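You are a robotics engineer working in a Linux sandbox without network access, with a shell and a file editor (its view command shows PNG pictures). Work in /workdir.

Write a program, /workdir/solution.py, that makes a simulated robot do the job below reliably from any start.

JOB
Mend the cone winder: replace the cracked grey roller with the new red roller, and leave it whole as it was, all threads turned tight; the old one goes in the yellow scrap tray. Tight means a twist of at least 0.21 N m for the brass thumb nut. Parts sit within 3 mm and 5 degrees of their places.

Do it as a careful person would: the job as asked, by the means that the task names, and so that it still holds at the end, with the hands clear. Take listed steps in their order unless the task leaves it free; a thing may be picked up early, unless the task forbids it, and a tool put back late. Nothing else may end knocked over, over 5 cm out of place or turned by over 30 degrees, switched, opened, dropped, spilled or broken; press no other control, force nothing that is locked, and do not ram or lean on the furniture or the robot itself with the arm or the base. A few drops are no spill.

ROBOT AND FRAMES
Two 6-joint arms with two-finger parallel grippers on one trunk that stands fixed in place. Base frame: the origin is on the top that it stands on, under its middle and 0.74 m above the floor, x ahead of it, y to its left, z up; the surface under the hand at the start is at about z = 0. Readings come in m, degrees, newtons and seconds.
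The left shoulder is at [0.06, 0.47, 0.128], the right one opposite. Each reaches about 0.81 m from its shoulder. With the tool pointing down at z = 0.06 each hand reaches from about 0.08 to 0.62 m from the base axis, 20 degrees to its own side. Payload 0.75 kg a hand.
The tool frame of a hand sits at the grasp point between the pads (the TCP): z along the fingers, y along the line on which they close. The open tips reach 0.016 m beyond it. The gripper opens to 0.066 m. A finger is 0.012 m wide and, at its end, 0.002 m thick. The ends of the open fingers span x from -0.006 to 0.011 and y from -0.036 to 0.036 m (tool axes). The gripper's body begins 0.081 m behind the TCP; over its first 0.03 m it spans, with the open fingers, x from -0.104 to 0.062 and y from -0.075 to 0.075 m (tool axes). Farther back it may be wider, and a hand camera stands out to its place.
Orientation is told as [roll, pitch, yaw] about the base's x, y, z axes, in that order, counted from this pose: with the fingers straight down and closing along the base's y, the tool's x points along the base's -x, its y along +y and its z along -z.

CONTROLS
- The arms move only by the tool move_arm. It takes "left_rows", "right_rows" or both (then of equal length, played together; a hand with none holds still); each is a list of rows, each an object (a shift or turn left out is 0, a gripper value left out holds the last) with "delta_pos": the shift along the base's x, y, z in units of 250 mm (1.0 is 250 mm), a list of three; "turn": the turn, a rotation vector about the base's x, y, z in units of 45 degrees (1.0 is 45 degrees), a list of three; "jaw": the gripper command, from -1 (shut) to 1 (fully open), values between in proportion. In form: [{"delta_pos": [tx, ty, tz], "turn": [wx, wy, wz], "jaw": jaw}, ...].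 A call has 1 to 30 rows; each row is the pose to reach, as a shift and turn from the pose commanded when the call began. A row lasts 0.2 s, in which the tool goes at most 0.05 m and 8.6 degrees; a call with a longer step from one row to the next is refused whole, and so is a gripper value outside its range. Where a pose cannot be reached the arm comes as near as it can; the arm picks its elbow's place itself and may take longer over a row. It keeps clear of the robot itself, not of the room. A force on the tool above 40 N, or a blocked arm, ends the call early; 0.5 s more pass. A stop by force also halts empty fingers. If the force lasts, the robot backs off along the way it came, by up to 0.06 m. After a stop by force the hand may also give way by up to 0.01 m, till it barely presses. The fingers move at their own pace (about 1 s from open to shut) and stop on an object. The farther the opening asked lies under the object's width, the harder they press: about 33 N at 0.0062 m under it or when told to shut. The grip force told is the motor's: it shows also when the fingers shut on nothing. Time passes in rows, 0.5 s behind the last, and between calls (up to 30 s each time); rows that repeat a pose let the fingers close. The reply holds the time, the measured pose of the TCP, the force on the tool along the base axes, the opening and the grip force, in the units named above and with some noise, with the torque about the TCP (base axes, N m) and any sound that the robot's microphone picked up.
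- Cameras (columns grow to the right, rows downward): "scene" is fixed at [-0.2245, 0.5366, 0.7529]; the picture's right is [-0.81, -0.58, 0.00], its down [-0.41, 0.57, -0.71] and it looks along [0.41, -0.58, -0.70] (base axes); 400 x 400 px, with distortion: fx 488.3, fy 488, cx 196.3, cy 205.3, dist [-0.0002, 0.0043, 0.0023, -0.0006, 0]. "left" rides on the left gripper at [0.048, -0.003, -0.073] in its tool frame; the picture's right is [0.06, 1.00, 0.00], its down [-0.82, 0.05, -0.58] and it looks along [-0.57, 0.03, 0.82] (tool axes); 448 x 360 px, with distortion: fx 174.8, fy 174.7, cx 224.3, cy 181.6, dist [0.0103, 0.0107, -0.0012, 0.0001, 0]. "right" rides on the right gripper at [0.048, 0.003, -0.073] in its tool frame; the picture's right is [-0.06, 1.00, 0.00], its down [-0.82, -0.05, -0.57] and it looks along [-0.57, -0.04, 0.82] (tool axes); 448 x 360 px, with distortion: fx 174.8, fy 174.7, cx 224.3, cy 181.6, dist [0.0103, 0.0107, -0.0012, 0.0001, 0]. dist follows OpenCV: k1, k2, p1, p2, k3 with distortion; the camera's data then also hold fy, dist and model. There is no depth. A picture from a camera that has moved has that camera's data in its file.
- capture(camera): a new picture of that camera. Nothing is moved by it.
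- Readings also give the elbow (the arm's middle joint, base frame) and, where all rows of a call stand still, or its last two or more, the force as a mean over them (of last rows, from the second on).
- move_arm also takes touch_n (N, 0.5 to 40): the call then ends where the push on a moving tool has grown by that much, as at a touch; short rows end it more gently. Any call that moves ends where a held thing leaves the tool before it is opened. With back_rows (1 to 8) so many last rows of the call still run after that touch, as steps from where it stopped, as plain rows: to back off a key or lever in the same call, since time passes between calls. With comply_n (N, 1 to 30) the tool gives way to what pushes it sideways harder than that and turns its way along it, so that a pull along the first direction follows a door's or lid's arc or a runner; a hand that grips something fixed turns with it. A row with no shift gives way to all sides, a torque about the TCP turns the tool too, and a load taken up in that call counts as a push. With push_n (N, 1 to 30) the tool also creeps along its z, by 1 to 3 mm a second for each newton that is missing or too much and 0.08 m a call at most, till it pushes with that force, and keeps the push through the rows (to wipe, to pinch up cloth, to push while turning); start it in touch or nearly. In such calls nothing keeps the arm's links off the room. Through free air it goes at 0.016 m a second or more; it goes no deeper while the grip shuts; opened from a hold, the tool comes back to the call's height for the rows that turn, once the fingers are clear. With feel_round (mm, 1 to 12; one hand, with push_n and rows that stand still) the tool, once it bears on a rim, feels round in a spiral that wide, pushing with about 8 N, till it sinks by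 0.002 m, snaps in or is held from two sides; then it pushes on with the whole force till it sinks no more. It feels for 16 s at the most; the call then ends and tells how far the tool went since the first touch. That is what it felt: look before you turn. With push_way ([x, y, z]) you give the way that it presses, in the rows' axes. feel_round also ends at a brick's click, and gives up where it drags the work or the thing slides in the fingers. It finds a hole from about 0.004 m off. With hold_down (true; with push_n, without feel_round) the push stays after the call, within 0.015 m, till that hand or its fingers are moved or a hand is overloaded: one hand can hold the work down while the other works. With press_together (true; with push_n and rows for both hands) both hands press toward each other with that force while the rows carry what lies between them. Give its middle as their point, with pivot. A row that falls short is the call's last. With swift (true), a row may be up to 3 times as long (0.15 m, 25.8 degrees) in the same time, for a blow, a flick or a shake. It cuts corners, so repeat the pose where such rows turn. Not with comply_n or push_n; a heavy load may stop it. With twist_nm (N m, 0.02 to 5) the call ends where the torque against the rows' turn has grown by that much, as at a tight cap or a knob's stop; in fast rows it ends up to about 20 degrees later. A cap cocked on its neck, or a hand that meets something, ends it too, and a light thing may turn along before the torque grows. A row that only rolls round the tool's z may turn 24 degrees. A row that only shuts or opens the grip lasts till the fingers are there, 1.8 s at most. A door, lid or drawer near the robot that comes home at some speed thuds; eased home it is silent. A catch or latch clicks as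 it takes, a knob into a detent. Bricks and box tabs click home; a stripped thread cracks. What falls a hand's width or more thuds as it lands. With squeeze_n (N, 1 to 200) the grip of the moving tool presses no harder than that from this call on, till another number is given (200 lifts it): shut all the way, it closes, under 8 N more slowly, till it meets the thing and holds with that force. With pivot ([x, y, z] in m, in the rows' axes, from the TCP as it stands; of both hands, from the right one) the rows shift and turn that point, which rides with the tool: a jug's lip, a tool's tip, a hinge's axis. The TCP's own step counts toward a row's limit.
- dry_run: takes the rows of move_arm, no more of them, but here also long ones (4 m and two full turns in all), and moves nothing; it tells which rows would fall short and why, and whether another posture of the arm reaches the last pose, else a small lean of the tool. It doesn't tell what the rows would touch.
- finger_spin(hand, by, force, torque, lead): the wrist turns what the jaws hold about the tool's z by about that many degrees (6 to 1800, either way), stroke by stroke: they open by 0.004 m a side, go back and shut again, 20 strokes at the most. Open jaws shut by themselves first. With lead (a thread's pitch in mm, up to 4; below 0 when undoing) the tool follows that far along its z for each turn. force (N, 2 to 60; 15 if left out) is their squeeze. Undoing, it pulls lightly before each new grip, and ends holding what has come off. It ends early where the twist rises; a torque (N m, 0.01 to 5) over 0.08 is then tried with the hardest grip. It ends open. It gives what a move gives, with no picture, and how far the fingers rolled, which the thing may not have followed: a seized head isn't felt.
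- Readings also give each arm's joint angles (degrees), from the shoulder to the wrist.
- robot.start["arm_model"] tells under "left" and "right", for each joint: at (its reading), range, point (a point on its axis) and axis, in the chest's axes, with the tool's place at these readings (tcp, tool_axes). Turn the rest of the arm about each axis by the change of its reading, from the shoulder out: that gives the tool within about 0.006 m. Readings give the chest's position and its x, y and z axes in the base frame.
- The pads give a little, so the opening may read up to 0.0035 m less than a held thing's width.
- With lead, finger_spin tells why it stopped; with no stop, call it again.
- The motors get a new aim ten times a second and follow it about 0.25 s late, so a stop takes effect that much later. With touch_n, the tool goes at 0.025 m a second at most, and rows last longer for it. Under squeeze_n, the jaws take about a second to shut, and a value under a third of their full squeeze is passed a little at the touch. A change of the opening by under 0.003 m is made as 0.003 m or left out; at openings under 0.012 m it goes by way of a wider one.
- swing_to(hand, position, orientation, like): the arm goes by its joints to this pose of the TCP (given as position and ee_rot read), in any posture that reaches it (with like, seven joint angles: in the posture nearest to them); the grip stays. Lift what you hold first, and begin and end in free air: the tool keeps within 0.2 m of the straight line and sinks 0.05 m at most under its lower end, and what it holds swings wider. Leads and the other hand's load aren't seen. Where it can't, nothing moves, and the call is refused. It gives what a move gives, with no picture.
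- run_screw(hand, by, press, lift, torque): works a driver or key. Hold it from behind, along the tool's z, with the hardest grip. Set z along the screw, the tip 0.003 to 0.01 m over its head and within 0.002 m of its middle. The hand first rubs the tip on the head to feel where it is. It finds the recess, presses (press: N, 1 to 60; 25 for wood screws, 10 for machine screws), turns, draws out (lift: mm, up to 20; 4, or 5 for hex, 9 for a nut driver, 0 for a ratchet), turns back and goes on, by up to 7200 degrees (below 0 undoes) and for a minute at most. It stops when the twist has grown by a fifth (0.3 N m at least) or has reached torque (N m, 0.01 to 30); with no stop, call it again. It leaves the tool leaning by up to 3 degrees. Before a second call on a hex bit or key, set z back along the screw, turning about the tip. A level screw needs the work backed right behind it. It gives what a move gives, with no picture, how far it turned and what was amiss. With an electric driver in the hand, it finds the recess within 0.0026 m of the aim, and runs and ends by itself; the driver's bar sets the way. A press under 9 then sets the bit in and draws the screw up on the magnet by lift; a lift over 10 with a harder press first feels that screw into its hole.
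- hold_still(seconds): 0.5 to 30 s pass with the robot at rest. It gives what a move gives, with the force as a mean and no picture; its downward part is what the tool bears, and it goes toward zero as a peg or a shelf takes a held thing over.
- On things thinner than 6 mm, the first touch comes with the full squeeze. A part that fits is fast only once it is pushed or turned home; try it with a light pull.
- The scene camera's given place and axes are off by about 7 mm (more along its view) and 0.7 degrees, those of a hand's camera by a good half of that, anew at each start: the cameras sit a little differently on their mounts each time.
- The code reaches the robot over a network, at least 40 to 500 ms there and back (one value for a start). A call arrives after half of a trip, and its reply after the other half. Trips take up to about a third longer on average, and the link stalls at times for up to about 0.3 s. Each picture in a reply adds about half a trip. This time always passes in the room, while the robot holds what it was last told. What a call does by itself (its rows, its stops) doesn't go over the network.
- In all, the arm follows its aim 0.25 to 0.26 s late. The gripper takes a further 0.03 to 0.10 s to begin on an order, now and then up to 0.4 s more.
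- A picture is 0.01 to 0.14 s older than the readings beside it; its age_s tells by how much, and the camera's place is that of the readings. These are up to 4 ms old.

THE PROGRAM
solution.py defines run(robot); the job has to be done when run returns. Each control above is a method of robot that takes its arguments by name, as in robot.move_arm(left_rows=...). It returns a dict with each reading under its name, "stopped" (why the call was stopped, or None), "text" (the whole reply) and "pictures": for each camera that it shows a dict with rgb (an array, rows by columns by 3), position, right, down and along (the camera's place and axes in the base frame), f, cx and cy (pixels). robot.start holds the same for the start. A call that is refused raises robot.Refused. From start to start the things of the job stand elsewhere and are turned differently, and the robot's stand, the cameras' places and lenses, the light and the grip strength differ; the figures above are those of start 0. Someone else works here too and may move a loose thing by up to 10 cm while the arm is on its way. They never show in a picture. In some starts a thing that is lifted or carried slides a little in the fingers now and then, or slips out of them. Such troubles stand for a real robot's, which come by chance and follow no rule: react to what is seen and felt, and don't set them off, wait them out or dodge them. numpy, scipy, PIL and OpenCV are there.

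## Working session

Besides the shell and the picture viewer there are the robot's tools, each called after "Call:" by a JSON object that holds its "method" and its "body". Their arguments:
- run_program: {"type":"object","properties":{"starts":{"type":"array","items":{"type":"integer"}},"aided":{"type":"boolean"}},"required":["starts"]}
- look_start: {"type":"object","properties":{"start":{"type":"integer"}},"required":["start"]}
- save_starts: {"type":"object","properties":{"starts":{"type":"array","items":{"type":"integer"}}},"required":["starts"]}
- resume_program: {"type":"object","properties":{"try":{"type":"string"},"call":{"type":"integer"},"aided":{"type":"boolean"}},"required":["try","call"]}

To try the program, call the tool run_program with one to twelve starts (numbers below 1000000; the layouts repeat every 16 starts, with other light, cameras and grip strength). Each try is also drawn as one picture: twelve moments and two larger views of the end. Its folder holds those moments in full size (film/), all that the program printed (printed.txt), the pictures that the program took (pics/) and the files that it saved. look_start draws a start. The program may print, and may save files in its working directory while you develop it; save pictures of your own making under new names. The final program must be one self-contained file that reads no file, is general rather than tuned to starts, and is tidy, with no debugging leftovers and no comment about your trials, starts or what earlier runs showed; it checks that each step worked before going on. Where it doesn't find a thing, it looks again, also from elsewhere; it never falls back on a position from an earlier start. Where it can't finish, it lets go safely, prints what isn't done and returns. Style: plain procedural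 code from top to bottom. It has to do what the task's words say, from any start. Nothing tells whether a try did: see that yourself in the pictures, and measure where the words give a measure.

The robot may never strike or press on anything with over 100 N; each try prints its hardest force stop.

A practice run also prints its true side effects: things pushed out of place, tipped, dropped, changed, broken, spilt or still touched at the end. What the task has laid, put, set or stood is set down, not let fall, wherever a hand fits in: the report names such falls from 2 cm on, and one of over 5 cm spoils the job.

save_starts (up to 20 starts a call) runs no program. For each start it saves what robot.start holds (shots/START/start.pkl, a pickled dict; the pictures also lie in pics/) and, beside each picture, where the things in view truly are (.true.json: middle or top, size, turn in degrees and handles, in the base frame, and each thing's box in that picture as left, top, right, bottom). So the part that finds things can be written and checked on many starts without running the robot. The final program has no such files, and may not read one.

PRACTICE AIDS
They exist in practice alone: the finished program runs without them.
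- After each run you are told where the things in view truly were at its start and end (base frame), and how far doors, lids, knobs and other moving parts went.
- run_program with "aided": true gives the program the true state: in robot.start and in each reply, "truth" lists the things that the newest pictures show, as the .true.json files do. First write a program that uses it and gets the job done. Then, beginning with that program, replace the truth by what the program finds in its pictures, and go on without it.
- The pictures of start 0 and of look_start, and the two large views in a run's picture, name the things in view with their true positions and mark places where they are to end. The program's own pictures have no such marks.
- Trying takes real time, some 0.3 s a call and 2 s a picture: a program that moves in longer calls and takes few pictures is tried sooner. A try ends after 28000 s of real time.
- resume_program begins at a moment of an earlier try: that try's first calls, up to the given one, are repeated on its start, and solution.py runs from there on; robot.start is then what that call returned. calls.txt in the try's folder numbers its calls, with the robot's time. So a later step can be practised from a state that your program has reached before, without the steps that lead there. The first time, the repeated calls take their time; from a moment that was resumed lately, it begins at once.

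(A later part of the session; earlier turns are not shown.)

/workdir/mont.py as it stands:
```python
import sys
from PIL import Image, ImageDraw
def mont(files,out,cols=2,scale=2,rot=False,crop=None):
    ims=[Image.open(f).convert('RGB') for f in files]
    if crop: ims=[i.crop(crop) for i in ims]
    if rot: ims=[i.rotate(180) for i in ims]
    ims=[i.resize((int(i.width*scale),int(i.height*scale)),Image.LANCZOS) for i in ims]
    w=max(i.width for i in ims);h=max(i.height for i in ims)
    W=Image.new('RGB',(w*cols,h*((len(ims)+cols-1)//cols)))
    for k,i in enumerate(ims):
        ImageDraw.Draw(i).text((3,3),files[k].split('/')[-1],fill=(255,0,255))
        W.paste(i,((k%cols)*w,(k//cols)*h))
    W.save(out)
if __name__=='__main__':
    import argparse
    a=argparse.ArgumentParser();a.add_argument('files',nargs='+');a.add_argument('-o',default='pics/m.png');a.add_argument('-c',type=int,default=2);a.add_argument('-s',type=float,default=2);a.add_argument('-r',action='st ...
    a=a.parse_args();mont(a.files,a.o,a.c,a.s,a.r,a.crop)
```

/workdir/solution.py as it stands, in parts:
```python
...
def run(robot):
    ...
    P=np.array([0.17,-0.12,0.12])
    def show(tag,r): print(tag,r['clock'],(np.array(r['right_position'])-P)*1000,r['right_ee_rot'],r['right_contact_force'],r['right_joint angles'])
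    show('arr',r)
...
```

```bash
mkdir -p /workdir/dev; cd /workdir; cat > dev/kin.py <<'EOF'
import numpy as np
from scipy.spatial.transform import Rotation as Rot
np.set_printoptions(precision=2,suppress=True,linewidth=200)
DOWN=np.diag([-1.,1,-1])
J6=[0,1,3,4,5,6]
def rotv(v): return Rot.from_rotvec(v).as_matrix()
def logr(R): return Rot.from_matrix(R).as_rotvec()
def frame(R,p):
    T=np.eye(4);T[:3,:3]=R;T[:3,3]=p;return T
def read_pose(r,h):
    return frame(Rot.from_euler('xyz',r[h+'_ee_rot'],degrees=True).as_matrix()@DOWN,r[h+'_position'])
def arm_model(start,h):
    m=start['arm_model'][h]
    ax=np.array(m['axis'])[J6]; ax/=np.linalg.norm(ax,axis=1)[:,None]
    chest=np.array(start['chest position'])
    U,_,Vt=np.linalg.svd(np.array(m['tool_axes']).T)
    return dict(at=np.radians(np.array(m['at'])[J6]),axis=ax,point=np.array(m['point'])[J6]+chest,tool=frame(U@Vt,np.array(m['tcp'])+chest))
def fk(m,q):
    T=np.eye(4);ax=[];pt=[]
    for a,p,d in zip(m['axis'],m['point'],q-m['at']):
        ax.append(T[:3,:3]@a);pt.append(T[:3,:3]@p+T[:3,3])
        R=rotv(a*d);T=T@frame(R,p-R@p)
    T=T@m['tool'];ax=np.array(ax);pt=np.array(pt)
    return T,np.vstack([np.cross(ax,T[:3,3]-pt).T,ax.T]),pt
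def gap(A,B):
    return np.r_[B[:3,3]-A[:3,3],logr(B[:3,:3]@A[:3,:3].T)]
def ik(m,T,q):
    q=q.copy()
    for _ in range(30):
        A,J,_=fk(m,q);e=gap(A,T)
        if np.abs(e).max()<1e-7:break
        d=np.linalg.solve(J.T@J+1e-8*np.eye(6),J.T@e);q+=d*min(1,0.3/np.abs(d).max())
    return q
def qread(r,h): return np.radians(np.array(r[h+'_joint angles'])[J6])
EOF
cat > dev/t1.py <<'EOF'
import pickle
LOG=[]
def run(robot):
    r=robot.start; h='right'
    m=arm_model(r,h); C=[read_pose(r,h)]
    def send(Ts,tag=''):
        rows=[]
        for T in Ts:
            e=gap(C[0],T); rows.append(dict(delta_pos=list(e[:3]/0.25),turn=list(np.degrees(e[3:])/45)))
        r=robot.move_arm(right_rows=rows); C[0]=Ts[-1]
        LOG.append((tag,Ts,r)); return r
    def line(T):
        e=gap(C[0],T); n=int(max(np.linalg.norm(e[:3])/0.04,np.degrees(np.linalg.norm(e[3:]))/8))+1
        return send([frame(rotv(e[3:]*k/n)@C[0][:3,:3],C[0][:3,3]+e[:3]*k/n) for k in range(1,n+1)],'line')
    robot.move_arm(left_rows=[dict(delta_pos=[0,0.15*k,0]) for k in range(1,5)])
    Y=lambda a: rotv(np.radians([0,0,a]))@DOWN
    for P in [[0.17,-0.16,0.10],[0.2,0.0,0.18]]:
        line(frame(Y(45),[0.17,-0.16,0.25]))
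        r=line(frame(Y(45),P))
        q0=ik(m,C[0],qread(r,h))
        for j in range(6):
            A=[0.6,0.9,0.9,1.5,1.5,1.5][j]
            for s in list(range(1,6))+list(range(4,-6,-1))+list(range(-4,4))+[0]:
                q=q0.copy(); q[j]+=np.radians(A*s/5)
                r=send([fk(m,q)[0]],f'j{j}')
    pickle.dump((dict(robot.start,pictures=None),LOG),open('log.pkl','wb'))
EOF
cat dev/kin.py dev/t1.py > solution.py
```

```text
(no output)
```

Call:
{"method": "run_program", "body": {"starts": [0,13]}}

```text
start 0: the program ran to its end; ended at 274 s after 293 calls; force stops 0; side effects: none; picture: runs/005_start0/film.png
truly, at the start (base frame, m): blue winder base middle [0.163, 0.037, 0.052], turned -79.0 degrees; crank wheel middle [0.155, 0.082, 0.043], turned -79.0 degrees; new red roller middle [0.213, -0.262, 0.03], turned -116.0 degrees; bridge bar middle [0.169, 0.01, 0.044], turned -79.0 degrees; cream winding core middle [0.169, 0.01, 0.099], turned -79.0 degrees; brass thumb nut middle [0.122, 0.002, 0.055], turned -79.0 degrees; brass thumb nut middle [0.215, 0.019, 0.055], turned -79.0 degrees; cracked grey roller middle [0.169, 0.01, 0.042], turned -79.0 degrees; scrap top [0.16, 0.291, 0.004], turned -92.0 degrees; cone winder leaflet middle [0.43, -0.08, 0.133], turned -85.0 degrees; spares board middle [0.213, -0.262, 0.003], turned -116.0 degrees; yellow scrap tray middle [0.16, 0.291, 0.013], turned -92.0 degrees
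truly, at the end (base frame, m): blue winder base middle [0.163, 0.037, 0.052], turned -79.0 degrees; crank wheel middle [0.155, 0.082, 0.043], turned -79.0 degrees; new red roller middle [0.213, -0.262, 0.03], turned -116.0 degrees; bridge bar middle [0.169, 0.01, 0.044], turned -79.0 degrees; cream winding core middle [0.169, 0.01, 0.099], turned -79.0 degrees; brass thumb nut middle [0.122, 0.002, 0.055], turned -79.0 degrees; brass thumb nut middle [0.215, 0.019, 0.055], turned -79.0 degrees; cracked grey roller middle [0.169, 0.01, 0.042], turned -79.0 degrees; scrap top [0.16, 0.291, 0.004], turned -92.0 degrees; cone winder leaflet middle [0.43, -0.08, 0.133], turned -85.0 degrees; spares board middle [0.213, -0.262, 0.003], turned -116.0 degrees; yellow scrap tray middle [0.16, 0.291, 0.013], turned -92.0 degrees; blue towel middle [0.29, 0.566, 0.026], its own corners [[0.234, 0.48, 0.009], [0.267, 0.535, 0.001], [0.325, 0.65, 0.001], [0.23, 0.53, 0.014]], 16% lying open

start 13: the program ran to its end; ended at 236 s after 293 calls; force stops 0; side effects: none; picture: runs/005_start13/film.png
truly, at the start (base frame, m): blue winder base middle [0.184, -0.122, 0.052], turned -89.0 degrees; crank wheel middle [0.183, -0.077, 0.043], turned -89.0 degrees; new red roller middle [0.161, -0.335, 0.03], turned -55.0 degrees; bridge bar middle [0.184, -0.149, 0.044], turned -89.0 degrees; cream winding core middle [0.184, -0.149, 0.099], turned -89.0 degrees; brass thumb nut middle [0.137, -0.15, 0.055], turned -89.0 degrees; brass thumb nut middle [0.231, -0.148, 0.055], turned -89.0 degrees; cracked grey roller middle [0.184, -0.149, 0.042], turned -89.0 degrees; scrap top [0.104, 0.218, 0.004], turned -130.0 degrees; blue towel middle [0.29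, 0.466, 0.026], its own corners [[0.234, 0.38, 0.009], [0.267, 0.435, 0.001], [0.325, 0.55, 0.001], [0.23, 0.43, 0.014]], 16% lying open; spares board middle [0.161, -0.335, 0.003], turned -55.0 degrees; cone winder leaflet middle [0.417, -0.056, 0.133], turned -94.0 degrees
truly, at the end (base frame, m): blue winder base middle [0.184, -0.122, 0.052], turned -89.0 degrees; crank wheel middle [0.183, -0.077, 0.043], turned -89.0 degrees; new red roller middle [0.161, -0.335, 0.03], turned -55.0 degrees; bridge bar middle [0.184, -0.149, 0.044], turned -89.0 degrees; cream winding core middle [0.184, -0.149, 0.099], turned -89.0 degrees; brass thumb nut middle [0.137, -0.15, 0.055], turned -89.0 degrees; brass thumb nut middle [0.231, -0.148, 0.055], turned -89.0 degrees; cracked grey roller middle [0.184, -0.149, 0.042], turned -89.0 degrees; scrap top [0.104, 0.218, 0.004], turned -130.0 degrees; cone winder leaflet middle [0.417, -0.056, 0.133], turned -94.0 degrees; blue towel middle [0.29, 0.466, 0.026], its own corners [[0.234, 0.38, 0.009], [0.267, 0.435, 0.001], [0.325, 0.55, 0.001], [0.23, 0.43, 0.014]], 16% lying open; yellow scrap tray middle [0.104, 0.218, 0.013], turned -130.0 degrees; spares board middle [0.161, -0.335, 0.003], turned -55.0 degrees
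```

```bash
cd /workdir; python3 -c "import matplotlib; print(matplotlib.__version__)"; cat > dev/an1.py <<'EOF'
import sys;sys.path.insert(0,'dev')
from kin import *
import pickle
import matplotlib; matplotlib.use('Agg'); import matplotlib.pyplot as plt
fig,ax=plt.subplots(4,6,figsize=(18,11))
for a,s in enumerate([0,13]):
    st,L=pickle.load(open(f'runs/005_start{s}/log.pkl','rb'))
    m=arm_model(st,'right')
    D=[]
    for tag,Ts,r in L:
        qr=qread(r,'right');q=ik(m,read_pose(r,'right'),qr);c=ik(m,Ts[-1],qr)
        J=fk(m,q)[1];tau=J.T@np.r_[r['right_contact_force'],r['right_ft_torque']]
        D.append(np.r_[np.degrees(q),np.degrees(c),tau,np.degrees(qr)])
    D=np.array(D);print('ik-read',(D[:,:6]-D[:,18:]).mean(0),(D[:,:6]-D[:,18:]).std(0))
    for b in range(2):
        E=D[2+b*146:146+b*146]
        for j in range(6):
            F=E[j*24:(j+1)*24]
            x=F[:,6+j]-F[-1,6+j];y=F[:,j]-F[-1,6+j]
            ax[a*2+b,j].plot(x,y,'.-');ax[a*2+b,j].grid()
            k=np.polyfit(E[:,j]-E[:,6+j],E[:,12+j],1)
            print(s,b,j,'kp Nm/deg %.2f  zero at %.2f deg  resid %.3f  tau range'%(k[0],-k[1]/k[0],np.std(E[:,12+j]-np.polyval(k,E[:,j]-E[:,6+j]))),E[:,12+j].min().round(2),E[:,12+j].max().round(2))
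plt.tight_layout();plt.savefig('pics/m.png',dpi=80)
EOF
python3 dev/an1.py
```

```text
Traceback (most recent call last):
  File "<string>", line 1, in <module>
    import matplotlib; print(matplotlib.__version__)
    ^^^^^^^^^^^^^^^^^
ModuleNotFoundError: No module named 'matplotlib'
Traceback (most recent call last):
  File "/workdir/dev/an1.py", line 4, in <module>
    import matplotlib; matplotlib.use('Agg'); import matplotlib.pyplot as plt
    ^^^^^^^^^^^^^^^^^
ModuleNotFoundError: No module named 'matplotlib'
```

```bash
cd /workdir; cat > dev/plot.py <<'EOF'
import numpy as np, cv2
COL=[(200,0,0),(0,0,220),(0,150,0),(0,140,220),(160,0,160),(120,120,0)]
def panel(series,w=280,h=220,title='',lines=True):
    im=np.full((h,w,3),255,np.uint8)
    X=np.concatenate([s[0] for s in series]);Y=np.concatenate([s[1] for s in series])
    x0,x1,y0,y1=X.min(),X.max()+1e-9,Y.min(),Y.max()+1e-9
    f=lambda x,y:(int(40+(x-x0)/(x1-x0)*(w-50)),int(h-20-(y-y0)/(y1-y0)*(h-40)))
    if y0<0<y1: cv2.line(im,f(x0,0),f(x1,0),(200,200,200))
    if x0<0<x1: cv2.line(im,f(0,y0),f(0,y1),(200,200,200))
    for k,(x,y) in enumerate(series):
        P=[f(a,b) for a,b in zip(x,y)]
        for p in P: cv2.circle(im,p,2,COL[k%6],-1)
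        if lines: cv2.polylines(im,[np.array(P)],False,COL[k%6],1,cv2.LINE_AA)
    T=lambda s,p:cv2.putText(im,s,p,0,0.35,(0,0,0),1,cv2.LINE_AA)
    T('%.2f'%y1,(0,24));T('%.2f'%y0,(0,h-20));T('%.2f'%x0,(35,h-5));T('%.2f'%x1,(w-40,h-5));T(title,(60,12))
    return im
def grid(ps,c,out='pics/m.png'):
    while len(ps)%c: ps.append(ps[0]*0+255)
    cv2.imwrite(out,np.vstack([np.hstack(ps[i:i+c]) for i in range(0,len(ps),c)]))
EOF
sed -i 's/^import matplotlib.*/from plot import */; s/^fig,ax=.*/ps=[]/; s/ax\[a\*2+b,j\].plot.*/ps.append(panel([(x,y)],title=f"{s} {b} j{j}"))/; s/^plt.tight.*/grid(ps,6)/' dev/an1.py; python3 dev/an1.py
```

```text
ik-read [ 0.02 -0.01  0.08 -0.   -0.07  0.01] [0.04 0.05 0.06 0.04 0.06 0.05]
0 0 0 kp Nm/deg 0.76  zero at -0.36 deg  resid 0.263  tau range -0.58 0.84
0 0 1 kp Nm/deg 1.68  zero at -0.95 deg  resid 0.655  tau range -1.96 1.79
0 0 2 kp Nm/deg 5.69  zero at 0.37 deg  resid 1.423  tau range -3.52 4.82
0 0 3 kp Nm/deg 0.28  zero at 0.56 deg  resid 0.150  tau range -0.39 0.45
0 0 4 kp Nm/deg 1.70  zero at 0.42 deg  resid 0.709  tau range -1.65 2.06
0 0 5 kp Nm/deg 0.08  zero at -0.57 deg  resid 0.039  tau range -0.1 0.11
0 1 0 kp Nm/deg 1.03  zero at -0.17 deg  resid 0.292  tau range -0.63 0.91
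0 1 1 kp Nm/deg 0.87  zero at -0.14 deg  resid 1.592  tau range -3.04 3.33
0 1 2 kp Nm/deg 4.39  zero at 0.53 deg  resid 2.853  tau range -4.87 6.08
0 1 3 kp Nm/deg 0.28  zero at 0.45 deg  resid 0.133  tau range -0.33 0.38
0 1 4 kp Nm/deg 2.80  zero at -0.23 deg  resid 1.609  tau range -2.69 3.68
0 1 5 kp Nm/deg 0.06  zero at -0.20 deg  resid 0.026  tau range -0.06 0.07
ik-read [ 0.01  0.    0.02  0.01 -0.02 -0.  ] [0.03 0.04 0.05 0.04 0.05 0.04]
13 0 0 kp Nm/deg 0.50  zero at -0.10 deg  resid 0.277  tau range -0.65 0.7
13 0 1 kp Nm/deg 1.67  zero at -0.29 deg  resid 0.628  tau range -1.78 1.86
13 0 2 kp Nm/deg 5.51  zero at 0.63 deg  resid 1.441  tau range -3.68 3.96
13 0 3 kp Nm/deg 0.26  zero at -0.12 deg  resid 0.148  tau range -0.42 0.41
13 0 4 kp Nm/deg 2.16  zero at -0.15 deg  resid 0.665  tau range -1.92 1.81
13 0 5 kp Nm/deg 0.08  zero at 0.04 deg  resid 0.040  tau range -0.11 0.1
13 1 0 kp Nm/deg 1.34  zero at -0.00 deg  resid 0.251  tau range -0.98 0.64
13 1 1 kp Nm/deg -0.11  zero at 1.96 deg  resid 1.412  tau range -2.6 3.11
13 1 2 kp Nm/deg 3.92  zero at 0.92 deg  resid 2.687  tau range -5.03 6.19
13 1 3 kp Nm/deg 0.31  zero at -0.12 deg  resid 0.115  tau range -0.36 0.36
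13 1 4 kp Nm/deg 0.27  zero at -1.72 deg  resid 1.727  tau range -3.49 4.17
13 1 5 kp Nm/deg 0.08  zero at 0.05 deg  resid 0.028  tau range -0.07 0.08
```

View /workdir/pics/m.png

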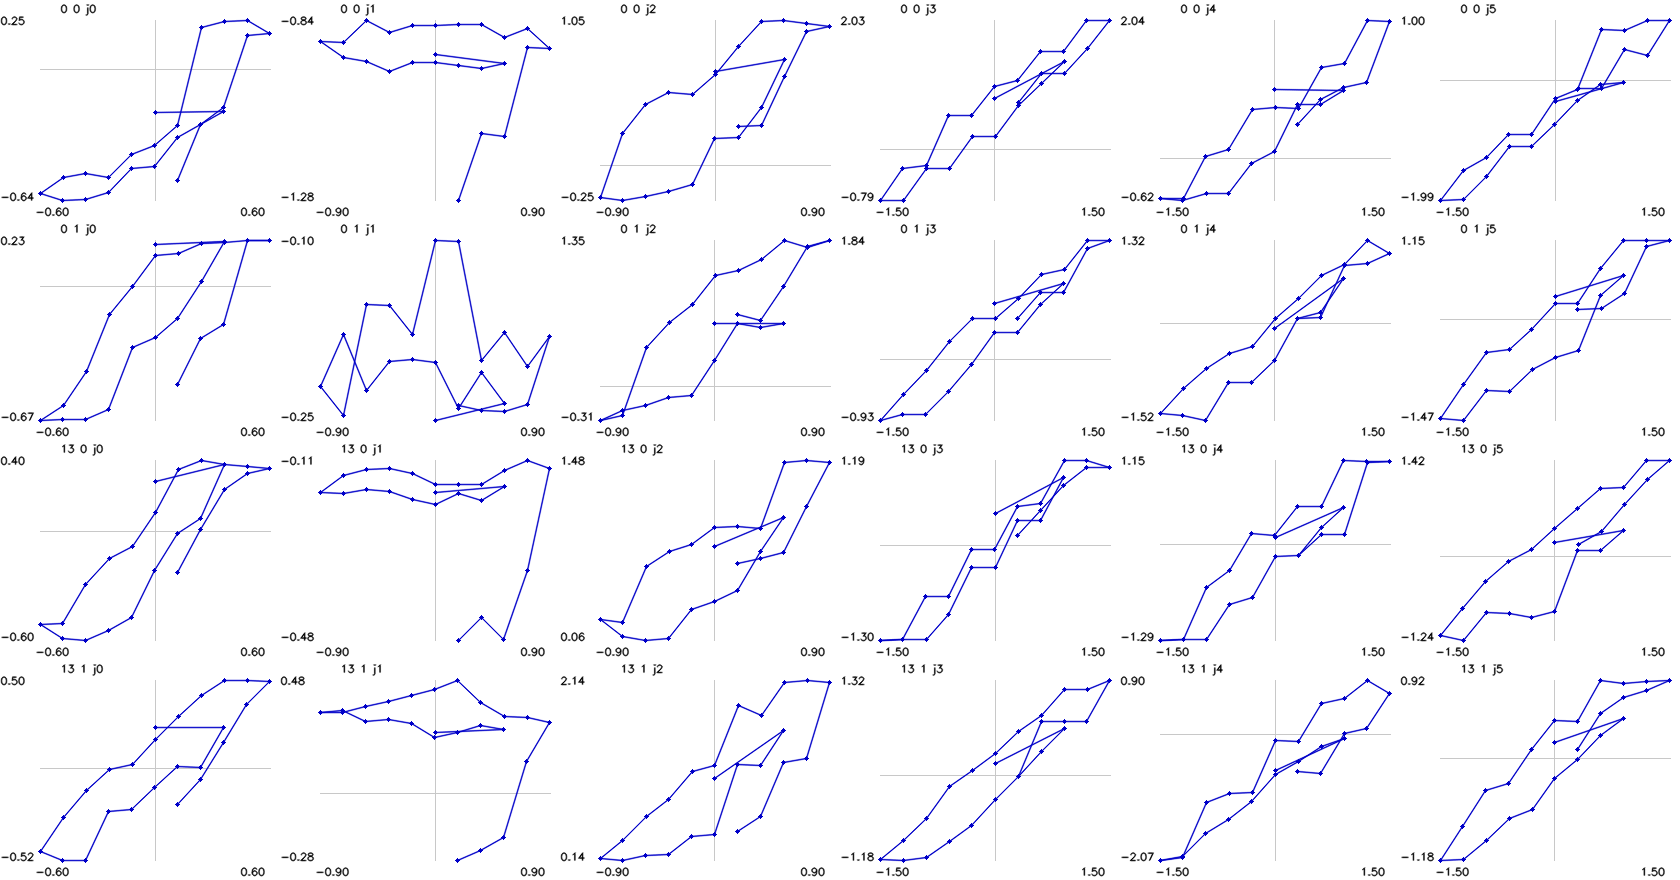

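```bash
cd /workdir; cat > dev/an2.py <<'EOF'
import sys;sys.path.insert(0,'dev')
from kin import *
import pickle
from plot import *
ps=[]
for a,s in enumerate([0,13]):
    st,L=pickle.load(open(f'runs/005_start{s}/log.pkl','rb'))
    m=arm_model(st,'right')
    D=[]
    for tag,Ts,r in L:
        qr=qread(r,'right');q=ik(m,read_pose(r,'right'),qr);c=ik(m,Ts[-1],qr)
        J=fk(m,q)[1];tau=np.r_[J[:3,:3].T@r['right_contact_force'],J[3:,3:].T@r['right_ft_torque']]
        D.append(np.r_[np.degrees(q),np.degrees(c),tau,r['right_contact_force'],r['right_ft_torque']])
    D=np.array(D)
    for b in range(2):
        E=D[2+b*146:146+b*146]
        X=np.c_[E[:,:6]-E[:,6:12],np.ones(len(E))]
        K=np.linalg.lstsq(X,E[:,12:18],rcond=None)[0]
        print(K.T, (E[:,12:18]-X@K).std(0))
        if b==0:
          for j in range(6):
            ps.append(panel([(np.arange(len(E)),E[:,j]-E[:,6+j]),(np.arange(len(E)),E[:,6+j]-E[-1,6+j]),(np.arange(len(E)),E[:,12+j]/np.abs(E[:,12+j]).max())],w=560,title=f"{s} {b} j{j}"))
grid(ps,3)
EOF
python3 dev/an2.py
```

```text
[[ 1.39 -0.16 -0.19  0.69 -0.13 -0.21 -0.11]
 [ 0.    1.04  3.23  0.42  0.67 -0.08 -0.9 ]
 [ 1.05 -0.97  7.77  1.09  4.01 -0.58 -6.5 ]
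 [ 0.19  0.03  0.06  0.16  0.14  0.2   0.01]
 [-0.04  0.03 -0.14 -0.2   0.6  -0.03 -0.05]
 [ 0.1   0.    0.01  0.15  0.03  0.1  -0.02]] [0.23 0.62 1.39 0.08 0.27 0.03]
[[ 1.15 -0.    0.25  0.33  0.3   0.01 -0.07]
 [-3.    1.12  5.39 -1.05  4.18  1.01 -2.08]
 [-5.8  -0.4   8.82 -2.37  8.46  1.71 -3.11]
 [ 0.19  0.03 -0.04  0.23  0.01  0.12 -0.03]
 [ 0.38 -0.04 -0.2   0.19  0.05 -0.24  0.06]
 [ 0.01 -0.02  0.02  0.03  0.01  0.06 -0.01]] [0.29 1.55 2.7  0.09 0.31 0.03]
[[ 0.99  0.1   0.06  0.77  0.17 -0.21  0.12]
 [-0.57  1.53  2.5   0.02  0.25  0.32 -1.16]
 [-2.2  -0.27  5.38 -0.62  2.43  0.66 -3.29]
 [ 0.07 -0.01 -0.02  0.03 -0.05  0.1  -0.  ]
 [-0.27 -0.12 -0.04 -0.09  0.6   0.    0.14]
 [ 0.08 -0.01  0.01  0.06 -0.03  0.08 -0.01]] [0.25 0.67 1.51 0.08 0.27 0.04]
[[ 1.56 -0.   -0.03  0.4  -0.12  0.1  -0.04]
 [-3.16  0.44  4.25  0.23  3.79 -0.1  -1.79]
 [-6.31 -2.14  6.85  0.15  7.87  0.41 -1.3 ]
 [-0.02 -0.03  0.04  0.24  0.05  0.04  0.02]
 [ 0.36 -0.04 -0.13 -0.12  0.2   0.02  0.26]
 [ 0.04  0.01 -0.01  0.02 -0.    0.08 -0.  ]] [0.25 1.47 2.59 0.07 0.28 0.03]
```

View /workdir/pics/m.png

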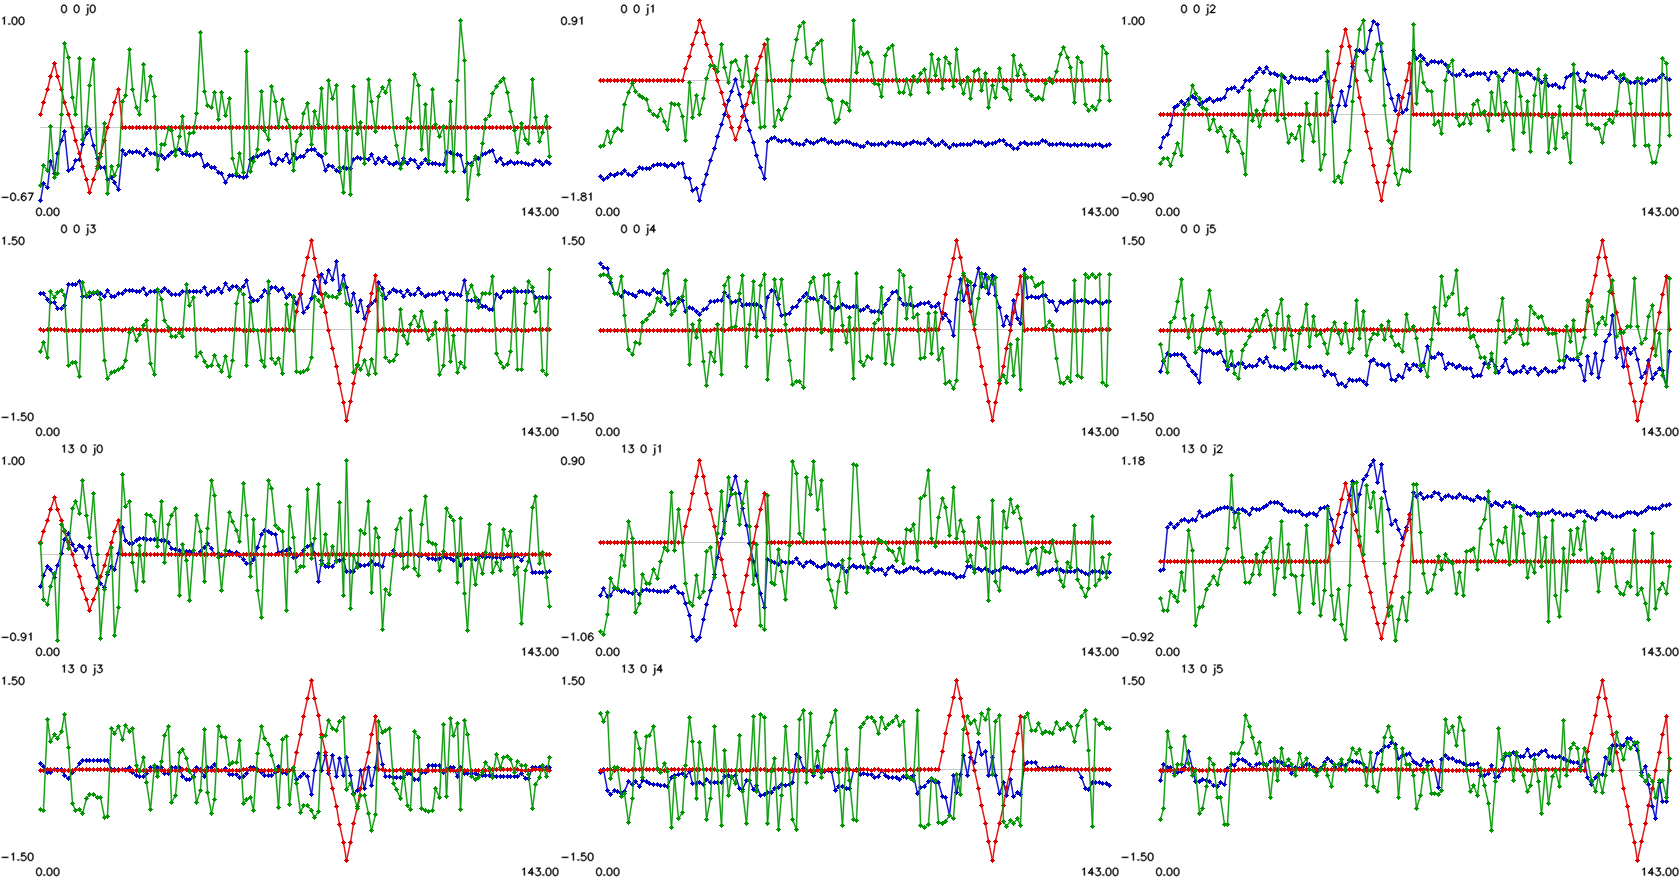

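```bash
cd /workdir; cat > dev/t2.py <<'EOF'
import pickle
LOG=[];PICS=[]
def run(robot):
    r=robot.start; h='right'
    m=arm_model(r,h); C=[read_pose(r,h)]
    tr={t['name']:t for t in r['truth']}
    def send(Ts,tag='',jaw=None):
        rows=[]
        for T in Ts:
            e=gap(C[0],T); rows.append(dict(delta_pos=list(e[:3]/0.25),turn=list(np.degrees(e[3:])/45)))
            if jaw is not None: rows[-1]['jaw']=jaw
        r=robot.move_arm(right_rows=rows); C[0]=Ts[-1]
        if 'reach' in r['text'] or r['stopped']: print(r['text'])
        LOG.append((tag,Ts,r)); return r
    def line(T):
        e=gap(C[0],T); n=int(max(np.linalg.norm(e[:3])/0.04,np.degrees(np.linalg.norm(e[3:]))/8))+1
        return send([frame(rotv(e[3:]*k/n)@C[0][:3,:3],C[0][:3,3]+e[:3]*k/n) for k in range(1,n+1)],'line')
    def snap():
        r=robot.hold_still(seconds=0.5); c=robot.capture(camera='right'); PICS.append((r,c['pictures']['right']))
    robot.move_arm(left_rows=[dict(delta_pos=[0,0.15*k,0]) for k in range(1,5)])
    Y=lambda a,b=0: rotv(np.radians([0,0,a]))@rotv(np.radians([0,b,0]))@DOWN
    c=np.array(tr['bridge bar']['centre'])*[1,1,0]
    line(frame(Y(45),c+[0,-0.14,0.25]))
    r=line(frame(Y(45),c+[0,-0.14,0.12]))
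    q0=ik(m,C[0],qread(r,h))
    for s in list(range(1,9))+list(range(7,-9,-1))+list(range(-7,6))+[0]:
        q=q0.copy(); q[1]+=np.radians(3*s/8)
        r=send([fk(m,q)[0]],'j1')
    for k in range(12): send([C[0]],'z1')
    for k in range(12): send([C[0]]*4,'z4')
    for yaw,tilt,d in [(90,0,[0,-0.10,0.07]),(90,0,[0,-0.10,0.12]),(90,0,[0,-0.06,0.17]),(90,15,[0,-0.04,0.18]),(45,0,[-0.02,-0.02,0.18]),(0,0,[0,0,0.18]),(0,0,[0.0,-0.06,0.17]),(0,20,[0.0,-0.04,0.17]),(-30,0,[0.0,0.0,0.18]),(45,0,[0,-0.05,0.25]),(135,0,[0.03,-0.03,0.18]),(135,0,[0.05,-0.08,0.13])]:
        line(frame(Y(yaw,tilt),c+d)); snap()
    line(frame(Y(90),c+[0,-0.12,0.2]))
    line(frame(Y(90),c+[0,-0.14,0.1]))
    for jaw in [0.5,0,-0.5,-1,1]:
        send([C[0]]*3,'jaw',jaw); snap()
    pickle.dump((dict(robot.start,pictures=None),LOG,PICS),open('log.pkl','wb'))
EOF
cat dev/kin.py dev/t2.py > solution.py
```

```text
(no output)
```

Call:
{"method": "run_program", "body": {"starts": [8,13], "aided": true}}

```text
start 8: the program ran to its end; ended at 115 s after 118 calls; force stops 0; side effects: none; picture: runs/006_start8/film.png
truly, at the start (base frame, m): blue winder base middle [0.166, 0.008, 0.052], turned -92.0 degrees; crank wheel middle [0.168, 0.053, 0.043], turned -92.0 degrees; new red roller middle [0.114, -0.26, 0.03], turned -107.0 degrees; bridge bar middle [0.165, -0.02, 0.044], turned -92.0 degrees; cream winding core middle [0.165, -0.02, 0.099], turned -92.0 degrees; brass thumb nut middle [0.118, -0.018, 0.055], turned -92.0 degrees; brass thumb nut middle [0.212, -0.022, 0.055], turned -92.0 degrees; cracked grey roller middle [0.165, -0.02, 0.042], turned -92.0 degrees; scrap top [0.195, 0.311, 0.004], turned -78.0 degrees; cone winder leaflet middle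 [0.418, -0.001, 0.133], turned -92.0 degrees; yellow scrap tray middle [0.195, 0.311, 0.013], turned -78.0 degrees; spares board middle [0.114, -0.26, 0.003], turned -107.0 degrees
truly, at the end (base frame, m): blue winder base middle [0.166, 0.008, 0.052], turned -92.0 degrees; crank wheel middle [0.168, 0.053, 0.043], turned -92.0 degrees; new red roller middle [0.114, -0.26, 0.03], turned -107.0 degrees; bridge bar middle [0.165, -0.02, 0.044], turned -92.0 degrees; cream winding core middle [0.165, -0.02, 0.099], turned -92.0 degrees; brass thumb nut middle [0.118, -0.018, 0.055], turned -92.0 degrees; brass thumb nut middle [0.212, -0.022, 0.055], turned -92.0 degrees; cracked grey roller middle [0.165, -0.02, 0.042], turned -92.0 degrees; scrap top [0.195, 0.311, 0.004], turned -78.0 degrees; spares board middle [0.114, -0.26, 0.003], turned -107.0 degrees; yellow scrap tray middle [0.195, 0.311, 0.013], turned -78.0 degrees; cone winder leaflet middle [0.418, -0.001, 0.133], turned -92.0 degrees; blue towel middle [0.29, 0.566, 0.026], its own corners [[0.234, 0.48, 0.009], [0.267, 0.535, 0.001], [0.325, 0.65, 0.001], [0.23, 0.53, 0.014]], 16% lying open

start 13: the program ran to its end; ended at 110 s after 118 calls; force stops 0; side effects: none; picture: runs/006_start13/film.png
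truly, at the start (base frame, m): blue winder base middle [0.184, -0.122, 0.052], turned -89.0 degrees; crank wheel middle [0.183, -0.077, 0.043], turned -89.0 degrees; new red roller middle [0.161, -0.335, 0.03], turned -55.0 degrees; bridge bar middle [0.184, -0.149, 0.044], turned -89.0 degrees; cream winding core middle [0.184, -0.149, 0.099], turned -89.0 degrees; brass thumb nut middle [0.137, -0.15, 0.055], turned -89.0 degrees; brass thumb nut middle [0.231, -0.148, 0.055], turned -89.0 degrees; cracked grey roller middle [0.184, -0.149, 0.042], turned -89.0 degrees; scrap top [0.104, 0.218, 0.004], turned -130.0 degrees; blue towel middle [0.29, 0.466, 0.026], its own corners [[0.234, 0.38, 0.009], [0.267, 0.435, 0.001], [0.325, 0.55, 0.001], [0.23, 0.43, 0.014]], 16% lying open; spares board middle [0.161, -0.335, 0.003], turned -55.0 degrees; cone winder leaflet middle [0.417, -0.056, 0.133], turned -94.0 degrees
truly, at the end (base frame, m): blue winder base middle [0.184, -0.122, 0.052], turned -89.0 degrees; crank wheel middle [0.183, -0.077, 0.043], turned -89.0 degrees; new red roller middle [0.161, -0.335, 0.03], turned -55.0 degrees; bridge bar middle [0.184, -0.149, 0.044], turned -89.0 degrees; cream winding core middle [0.184, -0.149, 0.099], turned -89.0 degrees; brass thumb nut middle [0.137, -0.15, 0.055], turned -89.0 degrees; brass thumb nut middle [0.231, -0.148, 0.055], turned -89.0 degrees; cracked grey roller middle [0.184, -0.149, 0.042], turned -89.0 degrees; scrap top [0.104, 0.218, 0.004], turned -130.0 degrees; spares board middle [0.161, -0.335, 0.003], turned -55.0 degrees; blue towel middle [0.29, 0.466, 0.026], its own corners [[0.234, 0.38, 0.009], [0.267, 0.435, 0.001], [0.325, 0.55, 0.001], [0.23, 0.43, 0.014]], 16% lying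 open; cone winder leaflet middle [0.417, -0.056, 0.133], turned -94.0 degrees
```

```bash
cd /workdir; cat > dev/an3.py <<'EOF'
import sys;sys.path.insert(0,'dev')
from kin import *
import pickle
from plot import *
ps=[]
for a,s in enumerate([8,13]):
    st,L,P=pickle.load(open(f'runs/006_start{s}/log.pkl','rb'))
    m=arm_model(st,'right')
    D=[]
    for tag,Ts,r in L:
        qr=qread(r,'right');q=ik(m,read_pose(r,'right'),qr);c=ik(m,Ts[-1],qr)
        D.append(np.r_[np.degrees(q),np.degrees(c),r['right_position'],r['right_contact_force']])
    D=np.array(D);tags=np.array([l[0] for l in L])
    F=D[tags=='j1'];ps.append(panel([(F[:,7],F[:,1])],w=400))
    for t in ['z1','z4']:
        F=D[tags==t];ps.append(panel([(np.arange(len(F)),(F[:,12+k]-F[0,12+k])*1000) for k in range(3)],w=400,title=t));print(F[:,15:].T)
grid(ps,3,'pics/p.png')
EOF
python3 dev/an3.py; ls runs/006_start8/pics/*png | wc -l; python3 mont.py -r -c 4 -s 1 $(ls runs/006_start8/pics/*right.png | tail -n +2 | head -16)
```

```text
[[ 1.5  2.7  3.6  3.5  3.1  2.8  2.2  3.4  2.8  2.5  2.5  2.4]
 [ 6.4  7.7  7.8  9.5  7.6  6.9  7.8  7.6  7.5  7.6  6.9  7.7]
 [-4.3 -2.5 -1.7 -2.3 -2.5 -2.2 -2.5 -1.9 -2.4 -2.5 -2.6 -3.1]]
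[[ 1.5  3.   2.2  2.   2.6  2.3  2.4  2.2  1.   1.8  1.8  0.6]
 [ 6.3  5.7  4.7  5.4  5.5  5.3  5.   5.   4.4  4.7  4.5  4.5]
 [-3.1 -2.8 -1.8 -2.1 -1.6 -1.8 -1.9 -1.5 -1.5 -2.3 -1.9 -1. ]]
[[ 3.4  3.9  4.   4.1  4.6  3.6  3.3  5.1  4.8  4.1  3.6  3.3]
 [ 5.3  5.   4.8  4.8  5.3  4.7  4.6  4.1  3.7  5.6  4.   4.6]
 [-7.9 -6.7 -5.6 -6.1 -5.2 -5.5 -4.9 -5.7 -4.8 -4.5 -5.  -3.1]]
[[ 3.7  3.2  3.2  3.   3.8  2.5  3.3  2.7  2.9  1.9  2.8  4. ]
 [ 4.9  4.5  3.3  4.8  3.7  3.9  4.2  3.7  3.6  3.8  4.   3. ]
 [-3.9 -4.2 -4.2 -2.6 -2.5 -3.1 -2.5 -2.6 -2.9 -3.1 -2.6 -2.4]]
20
```

View /workdir/pics/p.png

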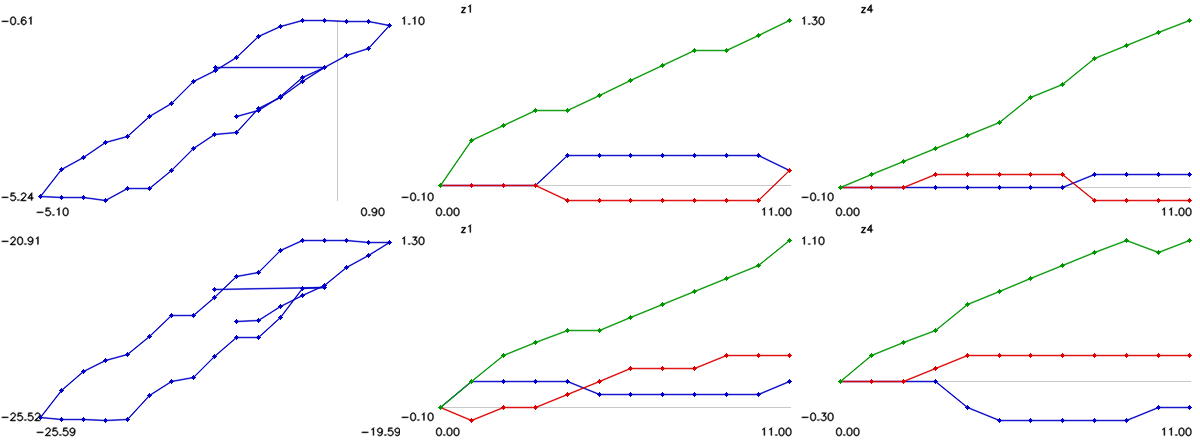

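View /workdir/pics/m.png

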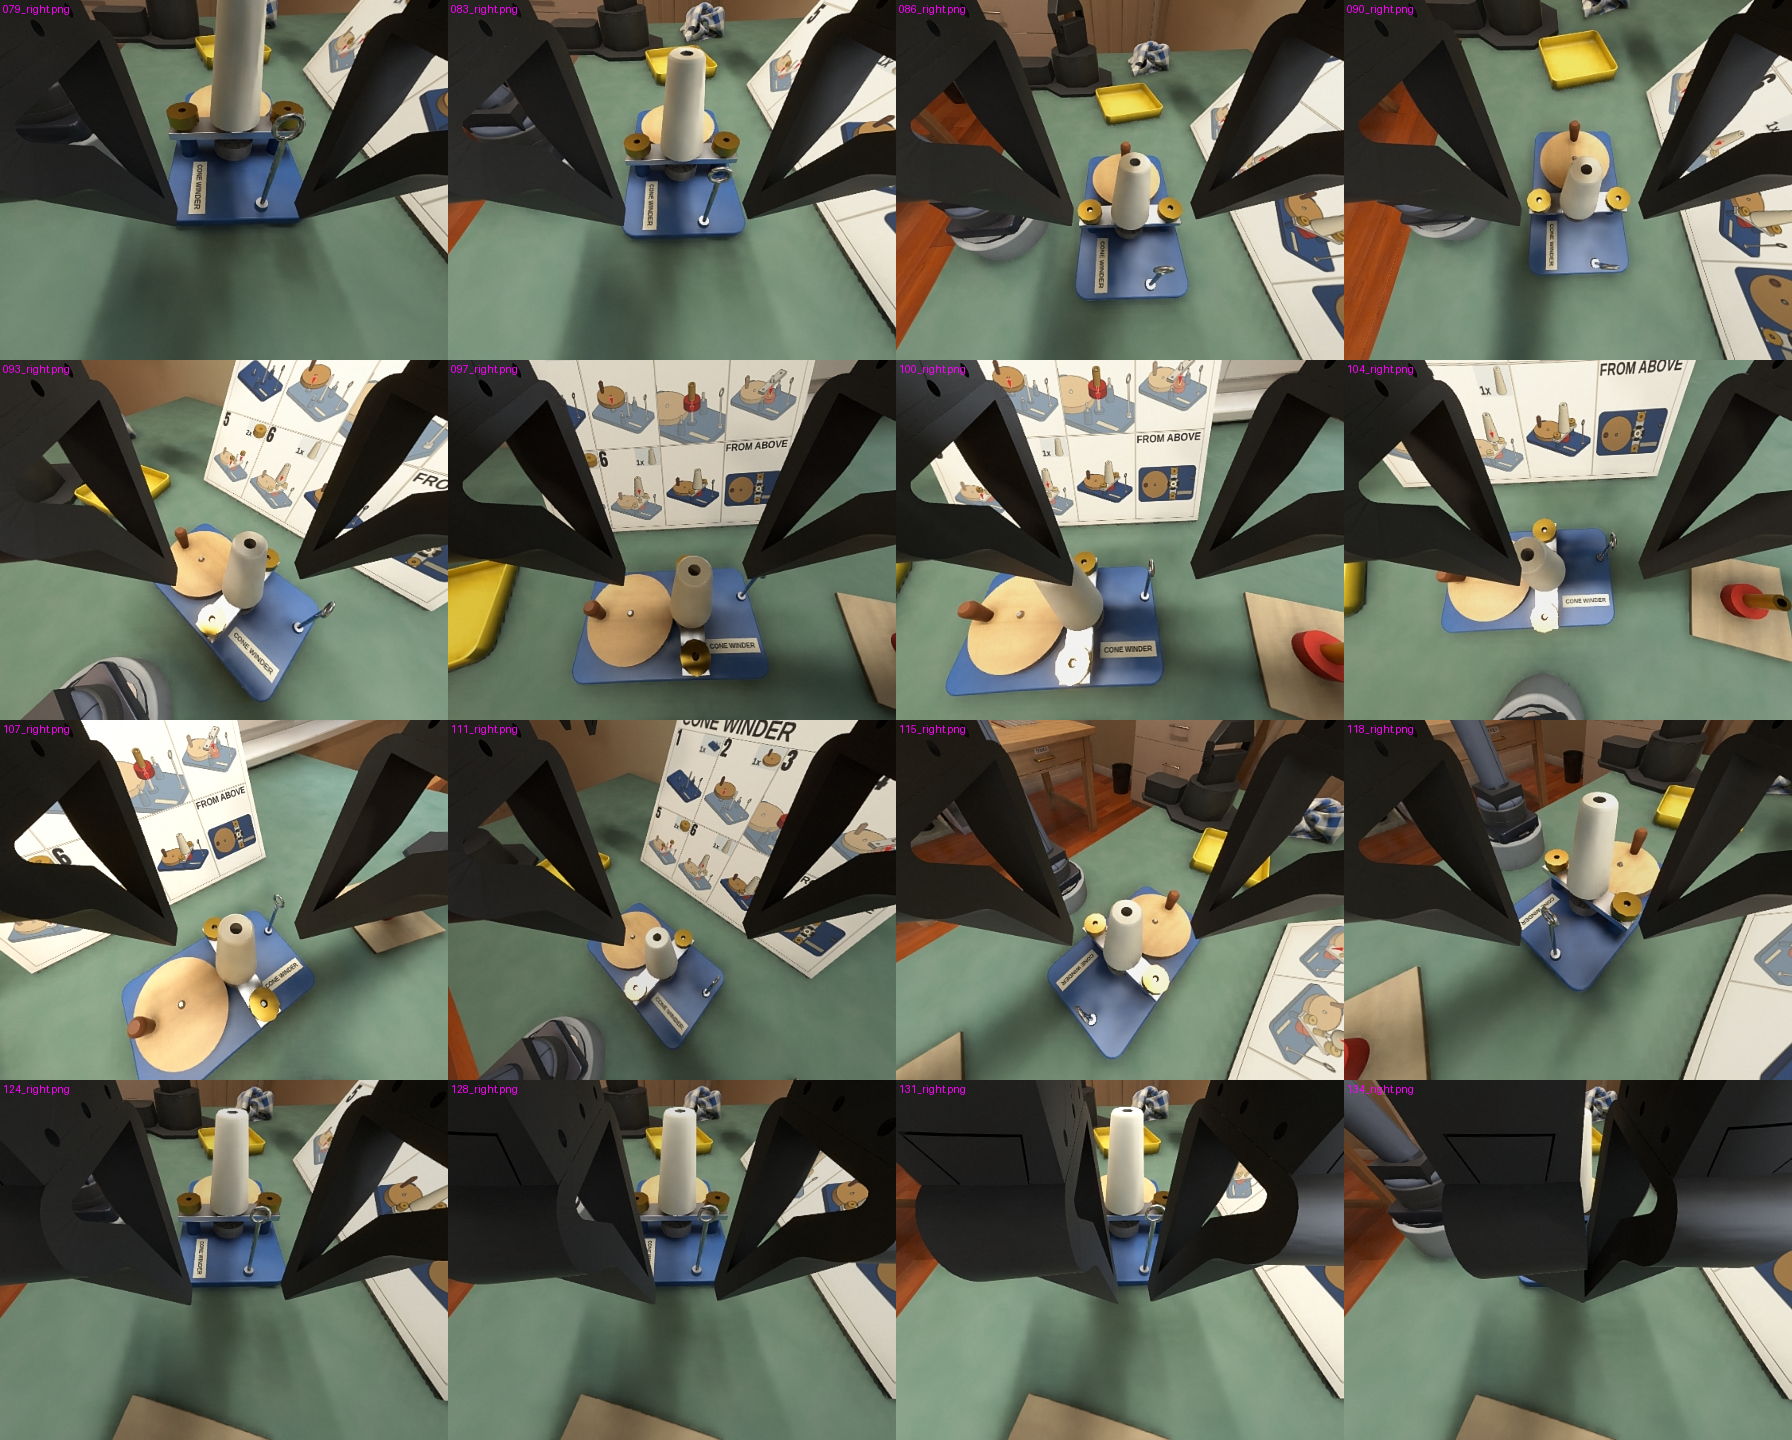

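```bash
cd /workdir; cat > dev/zoom.py <<'EOF'
import numpy as np, cv2
def zoom(rgb,box,s=6,gamma=1.0,step=10,pts=None):
    x0,y0,x1,y1=box
    im=(255*(rgb[y0:y1,x0:x1]/255.)**gamma).astype(np.uint8)[:,:,::-1]
    im=cv2.resize(im,None,fx=s,fy=s,interpolation=cv2.INTER_CUBIC)
    if step:
      for x in range(-(-x0//step)*step,x1,step):
        X=int((x-x0+.5)*s);cv2.line(im,(X,0),(X,6),(255,0,255));cv2.putText(im,str(x),(X-8,16),0,0.33,(255,0,255))
      for y in range(-(-y0//step)*step,y1,step):
        Y=int((y-y0+.5)*s);cv2.line(im,(0,Y),(6,Y),(255,0,255));cv2.putText(im,str(y),(8,Y+4),0,0.33,(255,0,255))
    for P,c in (pts or []):
        for u,v in P:
            if np.isfinite(u) and abs(u)<2000 and abs(v)<2000: cv2.circle(im,(int(((u-x0+.5)*s-.5)*4),int(((v-y0+.5)*s-.5)*4)),4,c,-1,cv2.LINE_AA,2)
    return im
def grid(ps,c,out='pics/m.png'):
    ps=list(ps)
    while len(ps)%c: ps.append(ps[0]*0)
    cv2.imwrite(out,np.vstack([np.hstack(ps[i:i+c]) for i in range(0,len(ps),c)]))
EOF
python3 -c "
import sys;sys.path.insert(0,'dev')
from zoom import *
import pickle
st,L,P=pickle.load(open('runs/006_start8/log.pkl','rb'))
print([p[0]['right_gripper_width'] for p in P])
grid([zoom(P[i][1]['rgb'],(0,100,448,360),2,0.55,20) for i in (9,12,13,14)],2)
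"
```

```text
[0.0659, 0.0659, 0.0659, 0.0659, 0.0659, 0.0659, 0.0659, 0.0659, 0.0659, 0.0659, 0.0659, 0.0659, 0.05, 0.0331, 0.0169, 0.0, 0.0659]
```

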